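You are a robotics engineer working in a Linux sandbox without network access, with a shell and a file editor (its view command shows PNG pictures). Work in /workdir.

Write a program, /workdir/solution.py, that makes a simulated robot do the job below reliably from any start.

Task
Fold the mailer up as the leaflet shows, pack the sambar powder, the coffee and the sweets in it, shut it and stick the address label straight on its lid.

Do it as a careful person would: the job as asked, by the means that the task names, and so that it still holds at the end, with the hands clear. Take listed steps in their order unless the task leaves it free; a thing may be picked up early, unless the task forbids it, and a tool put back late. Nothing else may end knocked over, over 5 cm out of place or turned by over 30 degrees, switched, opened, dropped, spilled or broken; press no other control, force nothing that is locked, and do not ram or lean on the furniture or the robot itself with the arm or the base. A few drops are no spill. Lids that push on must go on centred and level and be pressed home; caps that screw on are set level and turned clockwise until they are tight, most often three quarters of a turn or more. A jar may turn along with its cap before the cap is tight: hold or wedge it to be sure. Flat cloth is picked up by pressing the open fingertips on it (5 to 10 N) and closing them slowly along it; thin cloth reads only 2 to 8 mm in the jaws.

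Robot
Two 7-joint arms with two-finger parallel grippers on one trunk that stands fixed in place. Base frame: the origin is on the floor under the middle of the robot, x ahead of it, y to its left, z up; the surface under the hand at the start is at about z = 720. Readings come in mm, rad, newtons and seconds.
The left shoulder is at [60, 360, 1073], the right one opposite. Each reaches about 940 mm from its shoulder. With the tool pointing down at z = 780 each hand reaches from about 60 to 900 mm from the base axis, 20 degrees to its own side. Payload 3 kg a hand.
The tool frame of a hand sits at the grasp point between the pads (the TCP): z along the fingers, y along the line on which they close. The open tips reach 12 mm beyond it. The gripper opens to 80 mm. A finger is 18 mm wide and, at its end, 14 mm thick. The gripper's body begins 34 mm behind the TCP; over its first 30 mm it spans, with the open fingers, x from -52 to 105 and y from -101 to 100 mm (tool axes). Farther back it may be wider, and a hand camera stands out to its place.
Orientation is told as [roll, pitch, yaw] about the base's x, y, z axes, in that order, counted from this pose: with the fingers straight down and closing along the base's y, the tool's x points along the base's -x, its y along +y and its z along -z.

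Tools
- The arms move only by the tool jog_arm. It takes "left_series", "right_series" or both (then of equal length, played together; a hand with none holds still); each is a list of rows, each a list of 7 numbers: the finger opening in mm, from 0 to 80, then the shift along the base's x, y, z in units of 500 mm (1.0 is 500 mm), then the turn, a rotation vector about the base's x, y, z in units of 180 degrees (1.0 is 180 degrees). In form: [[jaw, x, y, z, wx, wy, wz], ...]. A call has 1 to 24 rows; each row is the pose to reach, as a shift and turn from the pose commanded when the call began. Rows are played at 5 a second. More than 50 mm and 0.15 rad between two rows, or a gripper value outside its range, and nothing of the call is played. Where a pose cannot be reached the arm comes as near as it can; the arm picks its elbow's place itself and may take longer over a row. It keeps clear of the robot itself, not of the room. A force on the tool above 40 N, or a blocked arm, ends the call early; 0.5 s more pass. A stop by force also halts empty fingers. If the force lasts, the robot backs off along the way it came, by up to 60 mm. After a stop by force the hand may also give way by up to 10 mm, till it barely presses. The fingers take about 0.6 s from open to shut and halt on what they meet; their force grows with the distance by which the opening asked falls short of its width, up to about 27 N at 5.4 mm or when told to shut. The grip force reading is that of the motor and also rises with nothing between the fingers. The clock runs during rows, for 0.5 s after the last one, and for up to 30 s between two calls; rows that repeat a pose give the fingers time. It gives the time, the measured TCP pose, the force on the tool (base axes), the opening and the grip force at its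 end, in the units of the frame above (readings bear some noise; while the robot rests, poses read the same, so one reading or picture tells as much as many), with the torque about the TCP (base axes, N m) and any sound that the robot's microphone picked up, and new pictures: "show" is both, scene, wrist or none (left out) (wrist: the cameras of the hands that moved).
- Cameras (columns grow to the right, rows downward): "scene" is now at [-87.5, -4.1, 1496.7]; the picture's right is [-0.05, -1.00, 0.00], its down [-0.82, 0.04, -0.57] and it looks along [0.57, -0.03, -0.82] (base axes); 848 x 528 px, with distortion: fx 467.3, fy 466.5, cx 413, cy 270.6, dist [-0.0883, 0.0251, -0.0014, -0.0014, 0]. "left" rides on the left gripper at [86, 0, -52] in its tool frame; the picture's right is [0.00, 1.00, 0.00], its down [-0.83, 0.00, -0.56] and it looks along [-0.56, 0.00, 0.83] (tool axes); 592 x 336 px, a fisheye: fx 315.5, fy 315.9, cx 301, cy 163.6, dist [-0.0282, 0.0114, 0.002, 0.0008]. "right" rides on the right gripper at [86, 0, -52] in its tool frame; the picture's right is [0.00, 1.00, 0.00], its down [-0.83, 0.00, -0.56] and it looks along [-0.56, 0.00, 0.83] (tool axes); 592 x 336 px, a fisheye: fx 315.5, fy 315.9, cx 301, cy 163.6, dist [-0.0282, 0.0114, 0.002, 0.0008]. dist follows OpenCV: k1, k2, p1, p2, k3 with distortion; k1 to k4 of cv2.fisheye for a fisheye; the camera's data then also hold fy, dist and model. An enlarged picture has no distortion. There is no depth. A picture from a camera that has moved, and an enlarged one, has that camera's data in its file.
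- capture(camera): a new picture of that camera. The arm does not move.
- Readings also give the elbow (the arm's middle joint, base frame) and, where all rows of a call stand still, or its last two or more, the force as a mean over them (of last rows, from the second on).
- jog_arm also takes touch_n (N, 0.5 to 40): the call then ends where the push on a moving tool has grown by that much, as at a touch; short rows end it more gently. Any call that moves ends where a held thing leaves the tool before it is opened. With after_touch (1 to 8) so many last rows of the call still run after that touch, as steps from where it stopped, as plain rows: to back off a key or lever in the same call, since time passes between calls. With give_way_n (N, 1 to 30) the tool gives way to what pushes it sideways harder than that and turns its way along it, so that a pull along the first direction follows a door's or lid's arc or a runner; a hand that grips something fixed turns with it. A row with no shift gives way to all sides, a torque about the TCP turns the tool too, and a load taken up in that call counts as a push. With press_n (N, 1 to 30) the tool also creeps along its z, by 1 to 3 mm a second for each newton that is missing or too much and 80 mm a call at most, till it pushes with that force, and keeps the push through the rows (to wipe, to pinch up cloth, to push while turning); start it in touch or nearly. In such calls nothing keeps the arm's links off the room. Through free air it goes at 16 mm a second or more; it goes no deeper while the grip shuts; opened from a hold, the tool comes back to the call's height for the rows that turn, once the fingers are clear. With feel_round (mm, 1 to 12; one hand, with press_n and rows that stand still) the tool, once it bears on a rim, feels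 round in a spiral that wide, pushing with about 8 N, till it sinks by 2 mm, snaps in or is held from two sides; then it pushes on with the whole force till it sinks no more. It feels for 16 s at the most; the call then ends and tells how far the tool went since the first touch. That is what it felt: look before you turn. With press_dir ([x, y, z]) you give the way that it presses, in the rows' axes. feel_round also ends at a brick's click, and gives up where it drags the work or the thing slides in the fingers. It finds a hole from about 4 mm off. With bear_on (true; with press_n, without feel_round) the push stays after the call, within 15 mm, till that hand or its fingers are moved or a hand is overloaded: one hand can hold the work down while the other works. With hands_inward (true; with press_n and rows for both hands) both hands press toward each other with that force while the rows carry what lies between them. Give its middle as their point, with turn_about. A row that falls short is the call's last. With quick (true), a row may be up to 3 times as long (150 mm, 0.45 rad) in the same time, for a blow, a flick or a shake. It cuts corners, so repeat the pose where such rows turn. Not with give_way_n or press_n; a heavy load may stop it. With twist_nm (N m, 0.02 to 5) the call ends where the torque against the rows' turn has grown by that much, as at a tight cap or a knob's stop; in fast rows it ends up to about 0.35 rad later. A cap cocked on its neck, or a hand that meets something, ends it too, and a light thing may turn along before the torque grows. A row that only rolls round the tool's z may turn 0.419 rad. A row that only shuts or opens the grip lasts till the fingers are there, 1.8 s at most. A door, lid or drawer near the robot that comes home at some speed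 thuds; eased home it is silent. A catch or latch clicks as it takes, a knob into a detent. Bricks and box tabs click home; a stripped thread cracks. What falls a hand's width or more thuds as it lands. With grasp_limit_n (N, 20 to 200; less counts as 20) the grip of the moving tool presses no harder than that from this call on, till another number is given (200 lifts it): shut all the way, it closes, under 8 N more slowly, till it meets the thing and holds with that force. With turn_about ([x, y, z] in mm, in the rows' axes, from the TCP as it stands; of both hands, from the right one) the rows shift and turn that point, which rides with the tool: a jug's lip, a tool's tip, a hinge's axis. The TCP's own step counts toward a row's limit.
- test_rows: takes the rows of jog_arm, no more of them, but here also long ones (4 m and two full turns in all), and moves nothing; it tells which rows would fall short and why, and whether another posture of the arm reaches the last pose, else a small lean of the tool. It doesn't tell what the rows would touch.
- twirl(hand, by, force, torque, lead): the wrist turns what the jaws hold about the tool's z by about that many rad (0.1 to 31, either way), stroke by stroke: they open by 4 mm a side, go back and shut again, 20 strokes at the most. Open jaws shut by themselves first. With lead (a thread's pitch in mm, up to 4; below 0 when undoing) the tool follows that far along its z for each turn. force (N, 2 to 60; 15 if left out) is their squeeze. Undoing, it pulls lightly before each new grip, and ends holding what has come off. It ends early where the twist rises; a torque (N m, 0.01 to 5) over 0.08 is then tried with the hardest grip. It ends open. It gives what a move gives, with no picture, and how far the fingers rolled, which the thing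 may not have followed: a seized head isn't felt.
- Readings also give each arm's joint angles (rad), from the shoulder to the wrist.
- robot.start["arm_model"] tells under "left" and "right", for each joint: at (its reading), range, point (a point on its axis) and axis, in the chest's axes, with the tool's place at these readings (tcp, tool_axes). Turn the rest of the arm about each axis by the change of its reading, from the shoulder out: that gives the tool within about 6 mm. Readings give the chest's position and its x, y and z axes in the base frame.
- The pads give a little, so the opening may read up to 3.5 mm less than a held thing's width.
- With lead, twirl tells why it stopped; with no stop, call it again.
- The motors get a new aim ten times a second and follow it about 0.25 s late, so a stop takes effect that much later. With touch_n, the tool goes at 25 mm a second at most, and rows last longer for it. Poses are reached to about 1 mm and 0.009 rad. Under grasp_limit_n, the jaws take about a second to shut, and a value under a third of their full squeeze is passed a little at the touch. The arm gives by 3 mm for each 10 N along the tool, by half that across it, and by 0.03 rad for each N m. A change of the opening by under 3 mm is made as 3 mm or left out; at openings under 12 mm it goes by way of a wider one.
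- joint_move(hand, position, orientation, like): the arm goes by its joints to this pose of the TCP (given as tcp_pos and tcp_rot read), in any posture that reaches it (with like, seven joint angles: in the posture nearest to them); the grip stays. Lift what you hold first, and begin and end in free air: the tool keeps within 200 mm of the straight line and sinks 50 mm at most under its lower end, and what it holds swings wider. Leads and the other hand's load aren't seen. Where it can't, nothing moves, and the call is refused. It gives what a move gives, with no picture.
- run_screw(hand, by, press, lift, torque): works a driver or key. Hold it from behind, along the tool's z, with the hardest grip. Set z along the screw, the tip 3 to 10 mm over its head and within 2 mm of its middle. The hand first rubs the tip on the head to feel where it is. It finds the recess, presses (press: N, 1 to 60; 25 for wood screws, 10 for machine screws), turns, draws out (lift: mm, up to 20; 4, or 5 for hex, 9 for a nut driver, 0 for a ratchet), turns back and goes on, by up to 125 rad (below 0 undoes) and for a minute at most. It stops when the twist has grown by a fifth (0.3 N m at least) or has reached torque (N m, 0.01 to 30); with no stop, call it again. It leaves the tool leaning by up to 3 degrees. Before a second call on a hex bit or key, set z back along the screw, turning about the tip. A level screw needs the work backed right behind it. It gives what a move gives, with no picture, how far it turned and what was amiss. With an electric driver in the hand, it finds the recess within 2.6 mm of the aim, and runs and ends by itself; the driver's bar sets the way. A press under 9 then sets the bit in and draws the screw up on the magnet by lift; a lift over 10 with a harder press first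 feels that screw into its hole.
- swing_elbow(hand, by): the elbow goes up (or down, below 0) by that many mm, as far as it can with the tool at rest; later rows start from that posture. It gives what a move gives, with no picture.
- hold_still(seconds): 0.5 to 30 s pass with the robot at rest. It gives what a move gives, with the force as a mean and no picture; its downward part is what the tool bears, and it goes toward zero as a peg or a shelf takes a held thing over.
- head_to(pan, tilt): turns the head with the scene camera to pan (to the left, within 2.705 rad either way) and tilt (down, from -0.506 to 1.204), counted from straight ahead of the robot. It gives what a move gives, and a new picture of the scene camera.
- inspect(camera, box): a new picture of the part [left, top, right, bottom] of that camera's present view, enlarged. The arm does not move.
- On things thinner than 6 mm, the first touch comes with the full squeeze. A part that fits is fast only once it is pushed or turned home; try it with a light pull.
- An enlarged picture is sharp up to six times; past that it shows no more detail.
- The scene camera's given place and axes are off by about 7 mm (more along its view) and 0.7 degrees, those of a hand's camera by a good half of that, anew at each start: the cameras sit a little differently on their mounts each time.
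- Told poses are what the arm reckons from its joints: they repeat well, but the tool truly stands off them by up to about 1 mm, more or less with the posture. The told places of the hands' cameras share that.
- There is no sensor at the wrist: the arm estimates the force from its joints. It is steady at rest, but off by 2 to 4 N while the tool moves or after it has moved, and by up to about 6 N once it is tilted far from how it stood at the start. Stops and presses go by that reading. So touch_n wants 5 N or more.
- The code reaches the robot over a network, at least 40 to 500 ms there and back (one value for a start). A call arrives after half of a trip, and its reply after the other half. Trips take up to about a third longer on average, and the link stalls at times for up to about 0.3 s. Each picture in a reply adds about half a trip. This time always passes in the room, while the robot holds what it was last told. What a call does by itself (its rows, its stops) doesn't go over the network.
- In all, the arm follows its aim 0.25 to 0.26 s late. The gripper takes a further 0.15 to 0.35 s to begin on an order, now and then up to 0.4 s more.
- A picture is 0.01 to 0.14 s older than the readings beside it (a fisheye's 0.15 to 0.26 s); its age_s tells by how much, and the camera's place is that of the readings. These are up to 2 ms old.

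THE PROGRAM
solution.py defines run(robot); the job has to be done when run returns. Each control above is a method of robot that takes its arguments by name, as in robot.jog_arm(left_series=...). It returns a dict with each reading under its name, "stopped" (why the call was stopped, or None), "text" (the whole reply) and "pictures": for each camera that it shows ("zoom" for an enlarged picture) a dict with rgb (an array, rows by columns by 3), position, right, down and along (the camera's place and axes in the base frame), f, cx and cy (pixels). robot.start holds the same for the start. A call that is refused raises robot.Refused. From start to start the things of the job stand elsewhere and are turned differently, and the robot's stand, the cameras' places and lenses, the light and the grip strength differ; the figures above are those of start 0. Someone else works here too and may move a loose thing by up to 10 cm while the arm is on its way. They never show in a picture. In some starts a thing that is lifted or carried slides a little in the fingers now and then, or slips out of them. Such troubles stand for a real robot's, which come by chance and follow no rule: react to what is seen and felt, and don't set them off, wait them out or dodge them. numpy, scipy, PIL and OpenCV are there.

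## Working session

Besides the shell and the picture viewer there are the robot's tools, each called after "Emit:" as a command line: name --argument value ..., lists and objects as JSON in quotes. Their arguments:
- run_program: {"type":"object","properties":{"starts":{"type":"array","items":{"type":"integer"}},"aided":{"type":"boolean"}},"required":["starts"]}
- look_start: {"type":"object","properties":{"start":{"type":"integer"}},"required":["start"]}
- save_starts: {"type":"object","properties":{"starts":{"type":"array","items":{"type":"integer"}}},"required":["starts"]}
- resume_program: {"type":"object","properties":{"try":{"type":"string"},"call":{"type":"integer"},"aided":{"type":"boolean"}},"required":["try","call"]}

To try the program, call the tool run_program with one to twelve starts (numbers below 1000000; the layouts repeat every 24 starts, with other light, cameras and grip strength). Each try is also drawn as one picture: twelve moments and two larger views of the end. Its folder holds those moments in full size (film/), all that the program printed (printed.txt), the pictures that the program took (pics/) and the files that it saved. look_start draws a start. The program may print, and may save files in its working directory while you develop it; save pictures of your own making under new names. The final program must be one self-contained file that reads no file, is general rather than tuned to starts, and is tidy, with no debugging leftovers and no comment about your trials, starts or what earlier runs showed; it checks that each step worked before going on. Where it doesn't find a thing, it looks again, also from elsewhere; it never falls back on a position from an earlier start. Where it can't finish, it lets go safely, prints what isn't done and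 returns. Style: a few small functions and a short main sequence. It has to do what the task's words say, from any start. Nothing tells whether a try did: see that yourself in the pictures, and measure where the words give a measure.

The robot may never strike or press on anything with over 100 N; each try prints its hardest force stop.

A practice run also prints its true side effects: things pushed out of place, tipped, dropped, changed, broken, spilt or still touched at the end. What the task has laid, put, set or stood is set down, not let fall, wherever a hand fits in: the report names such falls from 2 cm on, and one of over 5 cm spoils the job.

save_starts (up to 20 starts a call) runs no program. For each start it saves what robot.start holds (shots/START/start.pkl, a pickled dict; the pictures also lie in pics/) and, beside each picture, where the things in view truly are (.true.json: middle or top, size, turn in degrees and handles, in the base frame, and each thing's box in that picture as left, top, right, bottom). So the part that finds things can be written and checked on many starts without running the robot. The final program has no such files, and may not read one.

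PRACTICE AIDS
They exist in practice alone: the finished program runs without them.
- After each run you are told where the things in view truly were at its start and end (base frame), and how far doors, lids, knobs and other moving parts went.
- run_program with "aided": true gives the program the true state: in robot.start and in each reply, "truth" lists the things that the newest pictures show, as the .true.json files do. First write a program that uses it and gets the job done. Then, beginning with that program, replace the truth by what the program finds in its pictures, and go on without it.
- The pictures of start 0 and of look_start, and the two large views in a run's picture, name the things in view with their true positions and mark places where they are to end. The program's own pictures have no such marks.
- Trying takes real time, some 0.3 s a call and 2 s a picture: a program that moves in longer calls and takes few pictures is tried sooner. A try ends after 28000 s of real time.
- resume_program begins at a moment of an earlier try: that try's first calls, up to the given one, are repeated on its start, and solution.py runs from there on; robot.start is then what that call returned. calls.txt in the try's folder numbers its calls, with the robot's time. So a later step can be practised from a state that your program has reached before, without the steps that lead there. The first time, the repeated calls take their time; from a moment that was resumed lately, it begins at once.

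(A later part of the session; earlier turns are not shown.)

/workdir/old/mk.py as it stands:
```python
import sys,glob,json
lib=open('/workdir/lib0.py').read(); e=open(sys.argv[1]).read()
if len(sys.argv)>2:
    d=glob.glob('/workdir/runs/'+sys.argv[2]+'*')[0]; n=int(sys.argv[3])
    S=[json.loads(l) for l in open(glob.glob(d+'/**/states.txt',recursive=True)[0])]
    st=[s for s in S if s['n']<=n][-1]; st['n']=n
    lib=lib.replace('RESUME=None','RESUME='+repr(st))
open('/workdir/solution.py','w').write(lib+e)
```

View /workdir/v/a.png

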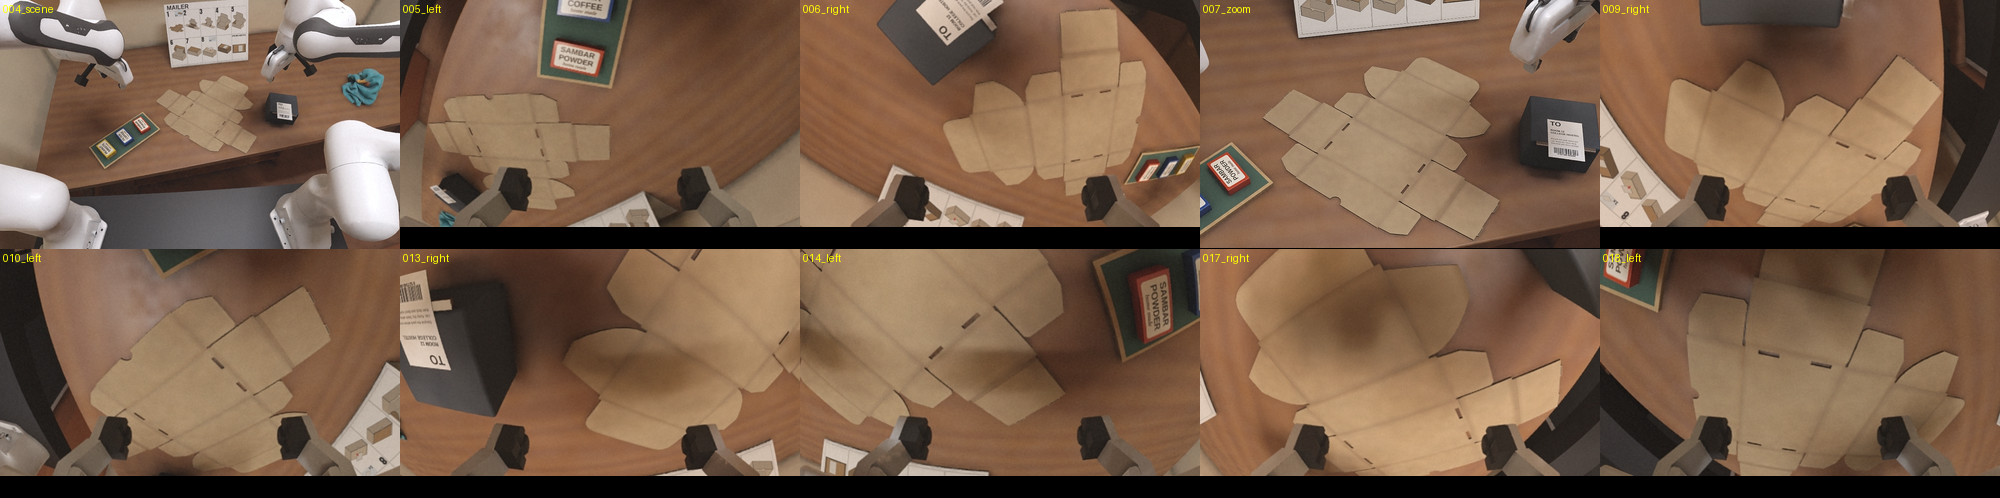

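```bash
cd /workdir && ls
```

```text
chk.py
dev.py
fake.py
foot.py
jq.py
lab.py
lg
lib0.py
log.txt
m1.py
m2.py
m3.py
mk.py
mv.py
old
p0_core.py
p1_model.py
p3_steps.py
p4_pack.py
p5_label.py
pics
runs
shots
solution.py
start0
t1.py
t2.py
t3.py
t4.py
tools.py
top.py
tr.py
v
```

```bash
cd /workdir && cat p0_core.py p1_model.py
```

```text
"""Fold a mailer, pack three cartons in it, shut it and stick the address label on its lid.

Lengths are in mm and angles in degrees. The mailer's frame has its origin on the table under the
middle of the base, u to the right, v toward the lid and z up.
"""
from collections import namedtuple

import cv2
import numpy as np
from scipy import ndimage, optimize
from scipy.spatial.transform import Rotation

TABLE = 720.0
X, Y, Z = np.eye(3)
SIDE = {'right': 1, 'left': -1}
OTHER = {'right': 'left', 'left': 'right'}


class Trouble(Exception):
    """A step did not come out as it should."""


# ---------------------------------------------------------------- poses and motion

DOWN = np.diag([-1.0, 1.0, -1.0])                                # tool axes at zero roll, pitch and yaw
UPRIGHT = np.array([[0.0, -1, 0], [-1, 0, 0], [0, 0, -1]])       # jaws close along u, camera toward -v
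TIP, THICK = 12.4, 13.5                                          # a fingertip's reach and thickness
FAST, BRISK, SLOW, CREEP = 45.0, 15.0, 5.0, 1.5                  # mm a row
ROOMY = [-1.3, 0.6, 1.5, 2.5, -0.7, 0.8, 0.6]                    # joint angles in rad, the elbow out

Way = namedtuple('Way', 'p R jaw step')


def rot(axis, angle):
    return Rotation.from_rotvec(np.radians(angle) * np.asarray(axis, float)).as_matrix()


def arc(angle):
    return np.array([np.cos(np.radians(angle)), np.sin(np.radians(angle))])


def attitude(yaw=0.0, to_u=0.0, to_v=0.0):
    """The upright hand, turned by yaw and then leaning toward +u and +v."""
    return rot(X, -to_v) @ rot(Y, to_u) @ rot(Z, yaw) @ UPRIGHT


def foremost(R, way, jaw=0.0):
    """The point of the fingertips, in tool axes, that lies farthest along a direction."""
    corners = np.array([[x, y * (jaw / 2 + THICK), TIP] for x in (-9, 9) for y in (-1, 1)])
    reach = corners @ R.T @ np.asarray(way, float)
    return corners[reach > reach.max() - 0.01].mean(0)


def between(keys, step):
    """Rows of numbers that lead from key row to key row, changing by no more than step."""
    keys = np.array(keys, float)
    rows = [keys[0]]
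    for a, b in zip(keys, keys[1:]):
        rows += list(np.linspace(a, b, int(np.ceil(np.abs(b - a).max() / step)) + 1)[1:])
    return rows


class Frame:
    """A level frame on the table. With side -1 it is mirrored, so that one plan serves both hands."""

    def __init__(self, x, y, yaw, side=1):
        self.pose, self.side = np.array([x, y, yaw], float), side
        self.origin = np.array([x, y, TABLE])
        self.axes = rot(Z, yaw) @ np.diag([side, 1.0, 1.0])

    def of(self, hand):
        return Frame(*self.pose, SIDE[hand])

    def world(self, points):
        return self.origin + np.asarray(points, float) @ self.axes.T

    def local(self, points):
        return (np.asarray(points, float) - self.origin) @ self.axes

    def way(self, point, R, jaw=0.0, step=FAST, tool=(0, 0, TIP)):
        """The waypoint that puts a point of the tool on a point of this frame."""
        return Way(self.world(np.asarray(point, float) - R @ np.asarray(tool, float)),
                   self.axes @ R @ np.diag([1.0, self.side, 1.0]), jaw, step)


def swing_twist(hand, way):
    """An orientation as a lean and a twist, the twist counted within the wrist's range."""
    along = way.R[:, 2]
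    lean = Rotation.align_vectors([along], [-Z])[0]
    flat = lean.inv().as_matrix() @ way.R @ DOWN
    wrist = way.p - 207 * along
    middle = np.arctan2(wrist[1] + 360 * SIDE[hand], wrist[0] - 60) + SIDE[hand] * np.pi / 4
    twist = (np.arctan2(flat[1, 0], flat[0, 0]) - middle + np.pi) % (2 * np.pi) - np.pi + middle
    return np.r_[lean.as_rotvec(), twist]


def rows_between(hand, a, b):
    """Poses from waypoint a to b, close enough together for jog_arm."""
    first, last = swing_twist(hand, a), swing_twist(hand, b)
    count = max(1, int(np.ceil(np.linalg.norm(b.p - a.p) / b.step - 1e-6)))
    while True:
        parts = np.linspace(0, 1, count + 1)
        angles = first + np.outer(parts, last - first)
        turns = Rotation.from_rotvec(angles[:, :3]) * Rotation.from_rotvec(np.outer(angles[:, 3], Z))
        if (turns[1:] * turns[:-1].inv()).magnitude().max() < 0.147:
            return [Way(a.p + f * (b.p - a.p), R @ DOWN, a.jaw + f * (b.jaw - a.jaw), b.step)
                    for f, R in zip(parts[1:], turns.as_matrix()[1:])]
        count += 1


class Arms:
    """Plays waypoints and keeps what each hand was last told and what the robot last replied."""

    def __init__(self, robot):
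        self.robot, self.reply, self.heard = robot, robot.start, ''
        self.at = {hand: self.measured(hand, self.gap(hand)) for hand in SIDE}

    def gap(self, hand):
        return float(self.reply[hand + '_finger_gap'])

    def force(self, hand):
        return np.array(self.reply[hand + '_force'], float)

    def measured(self, hand, jaw):
        R = Rotation.from_euler('xyz', self.reply[hand + '_tcp_rot']).as_matrix() @ DOWN
        return Way(np.array(self.reply[hand + '_tcp_pos'], float), R, jaw, FAST)

    def jaws(self, hand, *openings):
        return [self.at[hand]._replace(jaw=jaw) for jaw in openings]

    def raised(self, hand, by, step=FAST):
        return self.at[hand]._replace(p=self.at[hand].p + by * Z, step=step)

    def wait(self, seconds):
        self.reply = self.robot.hold_still(seconds=seconds)

    def unwind(self, hand, way):
        """Goes to a waypoint in free air, with shoulder and wrist in the posture that leaves them most room."""
        self.reply = self.robot.joint_move(hand=hand, position=way.p.tolist(), like=ROOMY,
                                           orientation=Rotation.from_matrix(way.R @ DOWN).as_euler('xyz').tolist())
        self.at[hand] = way._replace(jaw=self.at[hand].jaw)

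    def move(self, hand, ways, **options):
        self.move_both({hand: ways}, **options)

    def move_both(self, plans, **options):
        rows = {hand: [row for a, b in zip([self.at[hand]] + ways, ways) for row in rows_between(hand, a, b)]
                for hand, ways in plans.items()}
        count, done = max(map(len, rows.values())), 0
        rows = {hand: r + r[-1:] * (count - len(r)) for hand, r in rows.items()}
        while done < count:
            done += self.play({hand: r[done:done + 24] for hand, r in rows.items()}, options)

    def play(self, rows, options):
        """One call of jog_arm; gives the number of rows that are dealt with."""
        series = {hand + '_series': [
            [float(np.clip(w.jaw, 0, 80)), *map(float, (w.p - self.at[hand].p) / 500),
             *map(float, Rotation.from_matrix(w.R @ self.at[hand].R.T).as_rotvec() / np.pi)] for w in ways]
            for hand, ways in rows.items()}
        self.reply = self.robot.jog_arm(**series, **options)
        stopped, text = self.reply['stopped'], self.reply['text']
        self.heard += text
        if not stopped and 'out of reach' not in text:
            self.at.update({hand: ways[-1] for hand, ways in rows.items()})
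            return 24
        self.at.update({hand: self.measured(hand, self.gap(hand)) for hand in rows})
        if stopped and 'left the tool' in stopped:
            return int(stopped.split('row')[1].split()[0])
        raise Trouble(stopped or 'a pose is out of reach')


# ---------------------------------------------------------------- the mailer's shape

def both_halves(outline):
    return outline + [(-u, v) for u, v in reversed(outline)]


def make_panels():
    """For each panel of the flat blank: its parent, a point of its crease, the crease's axis, its outline."""
    notch = [tuple(np.array([0, -121.5]) + 10 * arc(a)) for a in (0, 36, 72)]
    corner = [tuple(np.array([53, 266]) + 25 * arc(a)) for a in (0, 22, 45, 68, 90)]
    ear = [(90, 57), (136, 57), (139, 60), (139, 106), (115, 119.5), (90, 119.5)]
    wing = [(81.3, 125), (100, 130), (120, 143), (143, 168), (143, 200), (81.3, 222)]
    panels = {
        'base': (None, (0, 0), X, both_halves([(93, -54), (93, 54)])),
        'front': ('base', (0, -54), -X, both_halves([(90, -54), (90, -121.5)] + notch)),
        'back': ('base', (0, 54), X, both_halves([(90, 54), (90, 122.3)])),
        'lid': ('back', (0, 122.3), X, both_halves([(81.3, 122.3), (81.3, 226.8)])),
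        'tuck': ('lid', (0, 226.8), X, both_halves([(78, 226.8)] + corner))}
    for hand, s in SIDE.items():
        for name, parent, outline in (
                ('front ear', 'front', [(u, -v) for u, v in ear]), ('back ear', 'back', ear), ('wing', 'lid', wing),
                ('outer', 'base', [(93, -56), (162, -56), (162, 56), (93, 56)]),
                ('top', hand + ' outer', [(162, -52), (169, -52), (169, 52), (162, 52)]),
                ('inner', hand + ' top', [(169, -52), (237, -49), (237, 49), (169, 52)])):
            panels[f'{hand} {name}'] = (parent, (s * outline[0][0], 0), -s * Y, [(s * u, v) for u, v in outline])
    return panels


PANELS = make_panels()


def panel_poses(folds):
    """For each panel, the rotation and shift that take it from the flat blank to its folded place."""
    poses = {None: (np.eye(3), np.zeros(3))}
    for name, (parent, point, axis, _) in PANELS.items():
        R, t = poses[parent]
        turn, pivot = rot(axis, folds.get(name, 0.0)), np.r_[point, 1.5]
        poses[name] = (R @ turn, t + R @ (pivot - turn @ pivot))
    return poses
```

```bash
cd /workdir && cat p3_steps.py
```

```text
# ---------------------------------------------------------------- holding and moving the mailer

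def hover(F, u=230, v=-30, z=170):
    return F.way((u, v, z), UPRIGHT)


def pressing(F, u, v, R, jaw, depth):
    """Waypoints that set the fingertips down on the flat card and press."""
    tool = foremost(R, -Z, jaw)
    return [F.way((u, v, z), R, jaw, step, tool) for z, step in ((130, FAST), (30, 25), (7, 8), (3 - depth, CREEP))]


def lift_off(arms, hand, by=110):
    return [arms.raised(hand, 12, 4), arms.raised(hand, by)]


def carried(way, start, goal):
    """Waypoints that take a hand along while the mailer's frame goes from start to goal."""
    point, R = start.local(way.p), start.axes.T @ way.R
    scale = np.array([1, 1, 4])
    return [Frame(*pose / scale).way(point, R, way.jaw, tool=(0, 0, 0))
            for pose in between([start.pose * scale, goal.pose * scale], 12)]


def drag(arms, M, goal):
    """Slides the flat blank under the fingertips of both hands."""
    arms.move_both({hand: pressing(M.of(hand), 125, 0, attitude(25 * SIDE[hand]), 0, 4) for hand in SIDE})
    arms.move_both({hand: carried(arms.at[hand], M, goal) for hand in SIDE})
    arms.move_both({hand: lift_off(arms, hand) + [hover(goal.of(hand))] for hand in SIDE})


def hold_front(arms, M, hand, u=55, lean=15):
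    """Pinches the front wall upright and bears on it a little."""
    F, R = M.of(hand), attitude(90, lean)
    arms.move(hand, [F.way((190, -125, 130), R, 50), F.way((u + lean, -125, 100), R, 50), F.way((u + lean, -60, 85), R, 50, 25), F.way((u, -57, 39), R, 50, BRISK)]
              + [F.way((u, -54.5, 39), R, jaw) for jaw in (30, 15, 0, 0)] + [F.way((u, -54.5, 36), R, 0, CREEP)])
    if not 1.5 < arms.gap(hand) < 5:
        raise Trouble('the front wall is not in the jaws')


def let_go(arms, M, hand):
    F = M.of(hand)
    arms.move(hand, arms.jaws(hand, 45, 45))
    up = arms.raised(hand, 50, 25)
    arms.move(hand, [up, up._replace(p=up.p - 70 * F.axes[:, 1]), F.way((190, -125, 130), attitude(90, 10)), hover(F)])


def tipping(F, way, angles):
    """Waypoints that tip the held mailer onto the flap on the holder's side."""
    pivot = F.world((165, 0, 0))
    turns = [rot(F.axes[:, 1], F.side * angle) for angle in angles]
    return [Way(pivot + R @ (way.p - pivot) + min(angle, 4) * Z, R @ way.R, 0, FAST) for R, angle in zip(turns, angles)]


# ---------------------------------------------------------------- folding

def pry_front(arms, M):
    """Lifts the front wall by the friction of a fingertip's corner on its edge."""
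    F, R = M.of('right'), attitude(-25, 0, 2)
    tool = foremost(R, Y)

    def at(angle, reach, z, step):
        c, s = arc(angle)
        return F.way((40, -54 + min(3, angle / 10) - reach * c - 1.8 * s, 1.5 + z + reach * s - 1.8 * c), R, 0, step, tool)

    arms.move('right', [at(0, 76, 90, FAST), at(0, 76, 25, 25), at(0, 76, 6, 8), at(0, 74, 1.5, CREEP), at(0, 62.5, 1.5, CREEP),
                        at(0, 62.5, -1.2, CREEP), at(0, 62.5, -1.2, CREEP)])
    arms.move('right', [at(a, np.interp(a, [20, 50], [62.5, 64]), 0, SLOW) for a in [1, 2, *range(4, 68, 3)]])
    arms.move('right', [at(67, 76, 0, 4), at(67, 95, 0, BRISK), at(15, 100, 0, FAST)])


def crease_front(arms, M):
    F = M.of('right')

    def at(angle, reach, step=BRISK):
        c, s = arc(angle)
        R = attitude(0, 0, -np.interp(angle, [90, 135], [20, 28]))
        return F.way((50, -54 - reach * c - 1.5 * s, 1.5 + reach * s - 1.5 * c), R, 0, step, (-9, 0, TIP))

    arms.move('right', [at(10, 92), at(10, 72)] + [at(*key) for key in between([(10, 72), (40, 50), (60, 50)], 5)]
              + [at(a, 50) for a in (70, 80, 90, 100, 110, 120, 128, 133, 136, 138, 140)])
    arms.wait(8)
    arms.move('right', [at(a, 50) for a in range(123, 50, -12)] + [at(55, 120, FAST), hover(F)])


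def fold_front(arms, eyes, M):
    R = rot(Z, -26.5) @ attitude(0, 0, 35)
    arms.move('left', pressing(M.of('left'), -15, 30, R, 60, 7))
    pry_front(arms, M)
    M = eyes.mailer(M, 'pried')
    crease_front(arms, M)
    arms.move('left', lift_off(arms, 'left') + [hover(M.of('left'))])


def behind_back(angle, reach, u):
    """A point on the outside of the back wall or of the lid in line with it."""
    c, s = arc(angle)
    return np.array([u, 54 + reach * c + 1.5 * s, 1.5 + reach * s - 1.5 * c])


def raise_back(arms, eyes, M):
    """Tips the blank to get a finger under the tuck flap, and swings lid and back wall up by it."""
    L, F = M.of('left'), M.of('right')

    def fork(angle, reach, u, follow, swing, lean, step=FAST):
        return F.way(behind_back(angle, reach, u), rot(X, follow) @ rot(Z, swing) @ attitude(0, lean), 80, step, (0, -40, TIP))

    hold_front(arms, M, 'left', 30, 5)
    grip = arms.at['left']
    arms.move_both({'left': tipping(L, grip, range(3, 16, 3)), 'right': [fork(40, 230, 190, 0, 0, 30)]})
    eyes.peek(M, 'tipped', v=100)
    arms.move('right', [fork(20, 210, 165, 0, 0, 55), fork(9, 202, 140, 0, 0, 55, 20), fork(9, 202, 54, 0, 0, 55, BRISK)])
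    arms.move('left', tipping(L, grip, (12, 9, 6, 4, 2, 1)))
    arms.move('left', arms.jaws('left', 45, 45))
    arms.move('left', [arms.raised('left', 70, 25)] + pressing(L, 40, -20, attitude(0, 15, 8), 40, 7))
    eyes.peek(M, 'handed over', v=100)
    keys = [(9, 202, 54, 0, 0, 55), (15, 204, 54, 8, 8, 64), (40, 210, 53, 36, 32, 78), (65, 211, 50, 62, 50, 88), (75, 211, 50, 70, 52, 90)]
    arms.move('right', [fork(*key) for key in between(keys, 7)])
    eyes.peek(M, '75', v=100, cams=['left'])
    arms.move('right', [fork(*key) for key in between([keys[-1], (38, 211, 50, 36, 36, 80)], 8)])
    arms.move('left', lift_off(arms, 'left') + pressing(L, 196, 0, attitude(90, 15), 70, 9))
    eyes.peek(M, 'moved', v=100)
    keys = [(38, 211, 50, 36, 36, 80), (65, 211, 45, 62, 58, 88), (85, 211, 40, 80, 72, 90), (120, 208, 35, 80, 75, 90)]
    for a, b in zip(keys, keys[1:]):
        arms.move('right', [fork(*key) for key in between([a, b], 7)])
        eyes.peek(M, f'{b[0]}', v=100, cams=['left'])
    arms.wait(3)
    arms.move('right', [fork(a, 210, 35, 80, 75, 90) for a in range(112, 50, -8)] + [fork(56, 265, 35, 70, 75, 90, 25)])


def crease_back(arms, eyes, M):
    F = M.of('right')

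    def at(angle, reach, lean, step=FAST):
        return F.way(behind_back(angle, reach, 15), attitude(90, 5, lean), 0, step, (0, THICK, TIP))

    arms.move('right', arms.jaws('right', 40, 0) + [at(55, 262, 25), at(53, 210, 25, 20)] + [at(a, 206, 25 + (a - 55) / 7) for a in range(55, 128, 8)]
              + [at(130, 85, 35, 20), at(134, 64, 32, 10), at(148, 64, 26, 2.5)])
    eyes.peek(M, 'over', cams=['left'])
    arms.wait(10)
    arms.move('right', [at(134, 64, 32, 10), at(130, 85, 35, 20)] + [at(a, 206, 25 + (a - 55) / 7, 30) for a in range(124, 70, -8)]
              + [at(74, 280, 20), F.way((230, 60, 290), attitude(90)), F.way((280, 0, 250), attitude(90))])


def fold_back_ear(arms, eyes, M, hand):
    F = M.of(hand)

    def at(angle, reach, z, turn, out, behind, jaw, step=BRISK):
        c, s = arc(angle)
        return F.way((90 + reach * c + 1.5 * s, 57 - reach * s + 1.5 * c, z), rot(Z, -turn) @ attitude(90, out, behind),
                     jaw, step, (-9, -jaw / 2, TIP))

    keys = [(-20, 38, 35, -12, 36, -3, 80), (0, 36, 35, -8, 37, 0, 78), (25, 36, 38, 25, 37, 7, 60), (50, 37, 40, 43, 34, 15, 58),
            (65, 36, 41, 58, 31, 15, 55), (90, 30, 41, 78, 26, 15, 50), (100, 29, 41, 82, 24, 14, 48),
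            (120, 31, 41, 86, 24, 12, 46), (140, 35, 41, 88, 24, 12, 44), (158, 42, 41, 88, 24, 12, 44)]
    arms.move(hand, [at(-10, 120, 130, -12, 30, -3, 80, FAST), at(-16, 62, 58, -12, 36, -3, 80, 25)] + [at(*key) for key in between(keys, 10)])
    arms.wait(4)
    arms.move(hand, [at(a, r, 41, 88, 20, 12, 44) for a, r in ((140, 38), (120, 35), (95, 32), (70, 35))] + [at(70, 55, 100, 90, 10, 12, 44, 25)])


def fold_front_ear(arms, eyes, M, hand):
    F = M.of(hand)

    def at(u, v, z=30, step=BRISK):
        return F.way((u, v, z), attitude(0, 12), 0, step)

    arms.move(hand, [at(138, -94, 100, FAST), at(138, -94), at(138, -48), at(126, -18), at(98, -14), at(68, -24, step=8)])
    arms.wait(4)
    arms.move(hand, [at(98, -18), at(122, -20), at(126, -20, 105, 25), hover(F)])


def square_back(arms, eyes, M, hand):
    """Pushes the back wall upright, so that its ear lies low enough for the wall to roll over it."""
    F = M.of(hand)

    def at(angle, reach, step=20):
        return F.way(behind_back(angle, reach, 45), attitude(0, 0, 15), 0, step, (9, 0, TIP))

    arms.move(hand, [F.way((230, 20, 280), UPRIGHT), at(66, 285, FAST), at(66, 208), at(97, 208, 10)])
    eyes.peek(M, 'squared', cams=['left'])
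    arms.wait(3)
    arms.move(hand, [at(78, 208, 8), at(78, 275), F.way((230, 20, 280), UPRIGHT), hover(F)])


def raise_side(arms, eyes, M, hand):
    F, holder = M.of(hand), OTHER[hand]

    def under(angle, reach, lean, jaw, step=20):
        c, s = arc(angle)
        return F.way((93 + reach * c + 1.5 * s, -14, 1.5 + reach * s - 1.5 * c), attitude(0, lean), jaw, step, (0, -jaw / 2, TIP))

    grip = arms.at[holder]
    arms.move_both({holder: tipping(M.of(holder), grip, (2, 4, 6, 8)), hand: [under(35, 195, 20, 70, FAST)]})
    arms.move(hand, [under(8, 160, 28, 70), under(9.5, 135, 28, 70, 8), under(13, 133, 28, 70, 8)])
    eyes.peek(M, 'hooked', u=120 * F.side)
    arms.move_both({holder: tipping(M.of(holder), grip, (6, 4, 2, 1, 0)), hand: [under(20, 130, 25, 70, 4)]})
    eyes.peek(M, 'lowered', u=120 * F.side)
    keys = [(20, 130, 25, 70), (50, 122, 15, 60), (75, 118, 8, 45), (94, 118, 0, 45)]
    arms.move(hand, [under(*key) for key in between(keys, 7)])
    eyes.peek(M, 'raised', u=60 * F.side)
    arms.wait(3)
    arms.move(hand, [under(a, 122, 8, 60) for a in range(85, 34, -10)] + [under(38, 175, 10, 60), F.way((215, -14, 150), attitude(0, 25))])
    eyes.peek(M, 'rest', u=60 * F.side)


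def roll_side(arms, eyes, M, hand):
    F = M.of(hand)

    def at(u, z, lean, jaw, step=10):
        return F.way((u, -12, z), attitude(0, lean), jaw, step, (0, jaw / 2, TIP))

    arms.move(hand, [at(215, 92, 25, 0, 20), at(182, 92, 25, 0), at(145, 108, 18, 0), at(110, 112, 8, 20), at(86, 106, 0, 60), at(68, 90, 0, 70)])
    eyes.peek(M, 'over', u=60 * F.side, half=70)
    arms.move(hand, [at(62, 70, 0, 70, SLOW), at(62, 52, 0, 60, SLOW)]
              + [at(*key) for key in between([(62, 52, 0, 60), (62, 48, 0, 36), (68, 36, 0, 29), (72, 28, 0, 25)], 4)])
    eyes.peek(M, 'narrow', u=60 * F.side, half=70)
    arms.move(hand, [at(79, 28, 0, 16)] + [at(88.5, 28, 0, 0)] * 4)
    eyes.peek(M, 'shut', u=60 * F.side, half=70)
    arms.move(hand, [at(89.5, 21, 0, 0, CREEP)] + [at(89.5 - lean / 6, 21, lean, 0) for lean in (-2, -4, -6, -7)])
    eyes.peek(M, 'rolled', u=60 * F.side, half=70)
    arms.move(hand, arms.jaws(hand, 13, 13, 13) + [at(83, 21, 0, 13)])
    arms.move(hand, arms.jaws(hand, 40, 40) + [at(69.5, 34, 0, 40, 4), at(69.5, 110, 0, 40, 25), hover(F)])
```

```bash
cd /workdir && cat p4_pack.py p5_label.py; cat dev.py mk.py
```

```text
# ---------------------------------------------------------------- packing and shutting

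def pick(arms, C):
    """Takes a carton by the upper part of its long sides."""
    R = attitude(0, 0, -5)
    arms.move('left', [C.way((0, 0, 90), R, 72), C.way((0, 0, 40), R, 72, 25), C.way((0, 0, 18), R, 72, 8)])
    arms.move('left', arms.jaws('left', 52, 0), grasp_limit_n=20)
    arms.move('left', [arms.raised('left', 30, 8)])


def put(arms, eyes, M, u):
    """Sets the carton in the box. The hand is wider than the box, so it leans away from the near wall."""
    R, z = rot(Y, -17 * np.sign(u)) @ attitude(0, 0, -5), 19 if u else 29
    arms.move('left', [arms.raised('left', 55, 20), M.way((-280, -30, 110), attitude(0, 0, -5), 0, 25), M.way((u, -25, 110), R, 0, 25), M.way((u, 1, 95), R, 0, BRISK),
                       M.way((0.9 * u, 1, z + 14), R, 0, BRISK), M.way((u, 1, z), R, 0, 3)])
    eyes.peek(M, 'down', half=70, cams=['left'])
    arms.move('left', arms.jaws('left', 48, 48))
    arms.move('left', [M.way((0.95 * u, 1, z + 22), R, 48, 4), M.way((0.9 * u, -15, 120), R, 48, 25), M.way((-280, -30, 130), UPRIGHT, 72)])


def fold_wing(arms, eyes, M, hand):
    """Pushes the wing round with one finger and squeezes it against the lid, which the other finger backs."""
    F = M.of(hand)

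    def at(u, v, jaw=36, z=130, step=10):
        return F.way((u, v, z), attitude(-90, 75), jaw, step, (0, -jaw / 2, TIP))

    arms.move(hand, [F.way((260, 20, 200), attitude(-90, 40), 36), at(175, 82, z=150, step=FAST), at(122, 82, step=20),
                     at(122, 45), at(108, 29), at(90, 26), at(49, 26)])
    eyes.peek(M, 'wing in', half=80, cams=[hand])
    arms.move(hand, [at(49, 56.5 - jaw, jaw) for jaw in (30, 24, 19, 16, 16)])
    eyes.peek(M, 'wing', half=80, cams=[hand])
    arms.wait(6)
    arms.move(hand, [at(49, 33, 24), at(49, 26), at(110, 26), at(170, 10, z=160, step=FAST), hover(F, 270)])


def on_lid(shut, along, deep):
    """A point so far along the lid and so far inside it, with the lid swung forward from upright by shut."""
    c, s = arc(shut)
    return np.array([0, 55 - along * s - deep * c, 69.8 + along * c - deep * s])


def on_tuck(shut, fold, reach, outside=0.0):
    c, s = arc(fold)
    return on_lid(shut, 104.5 + reach * c + outside * s, reach * s - outside * c)


def crease_tuck(arms, eyes, M):
    def at(fold, shut, u=56, jaw=0, step=BRISK):
        return M.way(on_tuck(shut, fold, 31) + u * X, rot(X, fold + shut) @ attitude(-90, 80), jaw, step)

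    arms.move('right', [M.way((260, 20, 230), attitude(-90, 40), 50), at(0, 1, 120, 50, FAST)] + [at(0, 1, jaw=jaw) for jaw in (50, 25, 0, 0)])
    eyes.peek(M, 'pinched', half=80, cams=['left'])
    arms.move('right', [at(*key) for key in between([(0, 1), (15, 7), (68, 9)], 5)])
    eyes.peek(M, 'tuck', half=80, cams=['left'])
    arms.wait(5)
    arms.move('right', [at(*key) for key in between([(68, 9), (36, 2)], 6)] + [at(36, 2, jaw=25)] * 2 + [at(36, 2, 130, 25)])


def shut_lid(arms, eyes, M):
    def cage(shut, fold, jaw=None, step=BRISK):
        rear, front = on_lid(shut, 46, -1.5), on_tuck(shut, 111, 42, 1.5)
        lean = np.degrees(np.arctan2(front[2] - rear[2], rear[1] - front[1]))
        jaw = jaw or np.linalg.norm(front - rear)
        return M.way(on_tuck(shut, fold, 42, 1.5), attitude(90, 0, lean), jaw, step, (0, jaw / 2, TIP))

    def push(shut, along, lean, above=0.0, step=SLOW):
        return M.way(on_lid(shut, along, -1.5 - above), attitude(90, 0, lean), 80, step, (0, -40, TIP))

    first = cage(2, 25, 80)
    arms.move('right', [M.way((220, 40, 280), attitude(0, 30), 80), first._replace(p=first.p + 120 * Z), first] + [cage(*key, 80) for key in between([(2, 25), (4, 70), (8, 111)], 6)])
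    eyes.peek(M, 'pressed', half=80, cams=['left'])
    arms.move('right', [cage(8, 111, jaw) for jaw in (74, 68, 63, None, None)])
    for a, b in ((8, 24), (24, 44), (44, 52), (52, 64)):
        arms.move('right', [cage(shut, 111) for shut in range(a, b + 1, 2)])
        eyes.peek(M, f'cage {b}', half=80, cams=['left', 'right'])
    arms.move('right', [push(64, 46, 0), push(64, 46, 0)] + [push(shut, 46, 8) for shut in range(66, 91, 3)])
    eyes.peek(M, 'down', half=80, cams=['left'])
    arms.wait(8)
    arms.move('right', [push(90, 46, 8, 15, 2), push(90, 46, 8, 100, 25), hover(M)])


# ---------------------------------------------------------------- the label

def label_grip(F, u, v, z, jaw=0, step=SLOW, slope=45):
    """The right hand from the side, its jaws sloping up toward the front; the point is the lower pad's top corner."""
    return F.way((u, v, z), rot(X, 90 - slope) @ attitude(-90, 70), jaw, step, (9, -jaw / 2, TIP))


def peel_label(arms, eyes, A):
    """Lifts the label's free end with one finger, shuts the other on it and peels it off the feeder."""
    arms.move('right', [label_grip(A, 60, -32, 200, 60, FAST), label_grip(A, 52, -32, 66, 60, 25), label_grip(A, 11, -32, 66, 60, 8),
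                        label_grip(A, 11, -30, 90, 60, 3)])
    eyes.peek(A, 'lifted', half=45, cams=['right'])
    arms.move('right', [label_grip(A, 11, -30, 90, jaw) for jaw in (52, 44, 36, 28, 20, 13, 6, 0, 0, 0)])
    eyes.peek(A, 'shut', half=45, cams=['right'])
    arms.move('right', [label_grip(A, 11, -27, 112, step=3), label_grip(A, 11, -14, 134, step=3), label_grip(A, 11, 0, 190, step=8)])
    eyes.peek(A, 'peeled', half=60)


def dab(A, u, v):
    """Waypoints that press the label down with the left fingertips."""
    R = attitude(-90, -20)
    return [A.way((u, v, z), R, 0, step, foremost(R, -Z)) for z, step in ((76, BRISK), (67, CREEP), (67, CREEP), (67, CREEP), (76, SLOW))]


def stick_label(arms, eyes, A):
    arms.move('right', [label_grip(A, 11, -6, 190, step=25), label_grip(A, 11, -6, 140, step=10)])
    eyes.peek(A, 'over', half=50, cams=['left'])
    arms.move('right', [label_grip(A, 11, v, z, 0, 3, slope) for v, z, slope in ((-6, 130, 45), (-15, 118, 52), (-14, 110, 66), (-12, 106, 76))])
    eyes.peek(A, 'laid', half=50, cams=['left', 'right'])
    arms.move('left', [A.way((-60, 28, 130), attitude(-90, -20))] + dab(A, -10, 28)[:-1])
    eyes.peek(A, 'held', half=50, cams=['left', 'right'])
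    arms.move('right', [label_grip(A, 11, -12, 106, 13, SLOW, 76)] * 2 + [label_grip(A, 11, -62, 100, 60, 3, 76)])
    eyes.peek(A, 'free', half=50, cams=['left', 'right'])
    arms.move('right', [label_grip(A, 160, -65, 160, 50, 25, 76)])
    arms.move('left', dab(A, -10, 28)[-1:] + [way for v in (28, 12, -4, -20, -30) for way in dab(A, 0, v)])
    arms.move('left', [arms.raised('left', 60, 20), hover(A.of('left'))])


# ================================================================ development harness
import json, time
RESUME=None
PREC=0
LOG=open('log.txt','w')
def log(*a): print(*a,file=LOG,flush=True)
class Spy:
    def __init__(s,robot):
        s._r=robot; s.start=robot.start; s.Refused=robot.Refused; s.n=RESUME['n'] if RESUME else 0; s.truth={}; s.arms=None; s.fresh=[]; s.extra=lambda:None
        s.note(robot.start)
    def note(s,r):
        s.fresh=r.get('truth') or []
        for t in s.fresh: s.truth[t['name']]=t
    def save(s):
        if s.arms:
            st={h:[w.p.tolist(),w.R.tolist(),float(w.jaw)] for h,w in s.arms.at.items()}; st['n']=s.n
            st['q']={h:list(s.arms.reply[h+'_joint angles']) for h in SIDE}; st['elbow']={h:list(s.arms.reply[h+'_elbow']) for h in SIDE}
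            st['extra']=s.extra()
            with open('states.txt','a') as f: print(json.dumps(st),file=f)
    def __getattr__(s,name):
        def call(**kw):
            s.save(); r=getattr(s._r,name)(**kw); s.n+=1; s.note(r)
            std=('stopped in','stops so far','t:','left_','right_','left joints','right joints','chest','head')
            extra=[l for l in r['text'].split('\n') if l.strip() and not l.startswith(std)]
            if r.get('stopped'): log(f'  [{s.n}] STOP',str(r['stopped'])[:110])
            if extra and name not in('capture','inspect','head_to'): log(f'  [{s.n}] ||',' / '.join(extra).replace('hand out of reach, approached as far as the arm can','SHORT')[:220])
            if s.fresh and r.get('pictures'):
                with open('truth.txt','a') as f: print(json.dumps({'n':s.n,'truth':s.fresh}),file=f)
            return r
        return call
def short(n): return ''.join(w[0] for w in n.split()[1:]).upper() if len(n.split())>2 and 'tuck' not in n else n.split()[1]
def report(arms,M,tag,things):
    o=f"[{arms.robot.n}] {tag} t={arms.reply['t']:.0f}"; fm=lambda a,n=0:' '.join(f'{x:.{n}f}' for x in a)
    for h in('left','right'):
        q=arms.reply[h+'_joint angles']
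        o+=f" |{h[0]} F({fm(M.axes.T@arms.force(h))}) g{arms.gap(h):.1f}"+(f" q5={q[4]:.1f} q6={q[5]:.1f}" if abs(q[4])>1.6 or q[5]<0.1 else '')
    o+=' | '+' '.join(sorted(f"{short(t['name'])}={t['now']:.{PREC}f}" for t in things.values() if 'now' in t and abs(t['now'])>1.6))
    t=things.get('mailer')
    if t: o+=f" M({fm(t['centre'])} {t['yaw']:.0f}"+(f" tilt {t['tilt']})" if t['tilt'] else ')')
    log(o)
class TrueEyes:
    def __init__(s,arms):
        s.arms=arms; s.r=arms.robot; s.cam=s.r.start['pictures'].get('scene') or s.r.capture(camera='scene')['pictures']['scene']
    def peek(s,M,tag,u=0,v=0,half=100,cams=()):
        pic=s.cam; d=M.world((u,v,40))-pic['position']; z=d@pic['along']
        c=np.array([pic['f']*(d@pic['right'])/z+pic['cx'],pic['f']*(d@pic['down'])/z+pic['cy']])
        s.r.inspect(camera='scene',box=[int(b) for b in(max(0,c[0]-half*1.6),max(0,c[1]-half),min(848,c[0]+half*1.6),min(528,c[1]+half))])
        T={t['name']:t for t in s.r.fresh}
        for c in cams:
            s.r.capture(camera=c); T.update({t['name']:t for t in s.r.fresh})
        report(s.arms,M,tag,T); return T
    def mailer(s,M,tag=''):
        t=s.peek(M,tag,v=30,half=110,cams=('left','right'))['mailer']
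        return Frame(*t['centre'][:2],t['yaw'])
def run(robot):
    spy=Spy(robot); arms=spy.arms=Arms(spy)
    if RESUME:
        for h in SIDE: arms.at[h]=Way(np.array(RESUME[h][0]),np.array(RESUME[h][1]),RESUME[h][2],FAST)
    eyes=TrueEyes(arms)
    if 'mailer' not in spy.truth: eyes.mailer(Frame(480,0,-90))
    t=spy.truth['mailer']; M=Frame(*t['centre'][:2],t['yaw'])
    try: main(arms,eyes,M)
    except Trouble as e:
        log('TROUBLE',str(e)[:100]); eyes.mailer(M,'end')
def trace(arms,eyes,M,every=3,u=0,v=0,half=80,cams=()):
    """makes every move stop and peek each few rows"""
    play=arms.play
    def slow(rows,options):
        n=len(next(iter(rows.values()))); k=min(n,every)
        r=play({h:w[:k] for h,w in rows.items()},options)
        h=list(rows)[-1]; w=arms.at[h]
        eyes.peek(M,f"{h[0]}{M.local(w.p+TIP*w.R[:,2]).round().astype(int)}",u,v,half,cams)
        return k if r==24 else r
    arms.play=slow
def untrace(arms): del arms.play
import sys,glob,json
src=''.join(open(f).read() for f in sorted(glob.glob('/workdir/p[0-8]_*.py')))+open('/workdir/dev.py').read()+open(sys.argv[1]).read()
if len(sys.argv)>2:
    d=glob.glob('/workdir/runs/'+sys.argv[2]+'*')[0]; n=int(sys.argv[3])
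    S=[json.loads(l) for l in open(d+'/states.txt')]
    st=[s for s in S if s['n']<=n][-1]; st['n']=n
    src=src.replace('RESUME=None','RESUME='+repr(st))
open('/workdir/solution.py','w').write(src)
```

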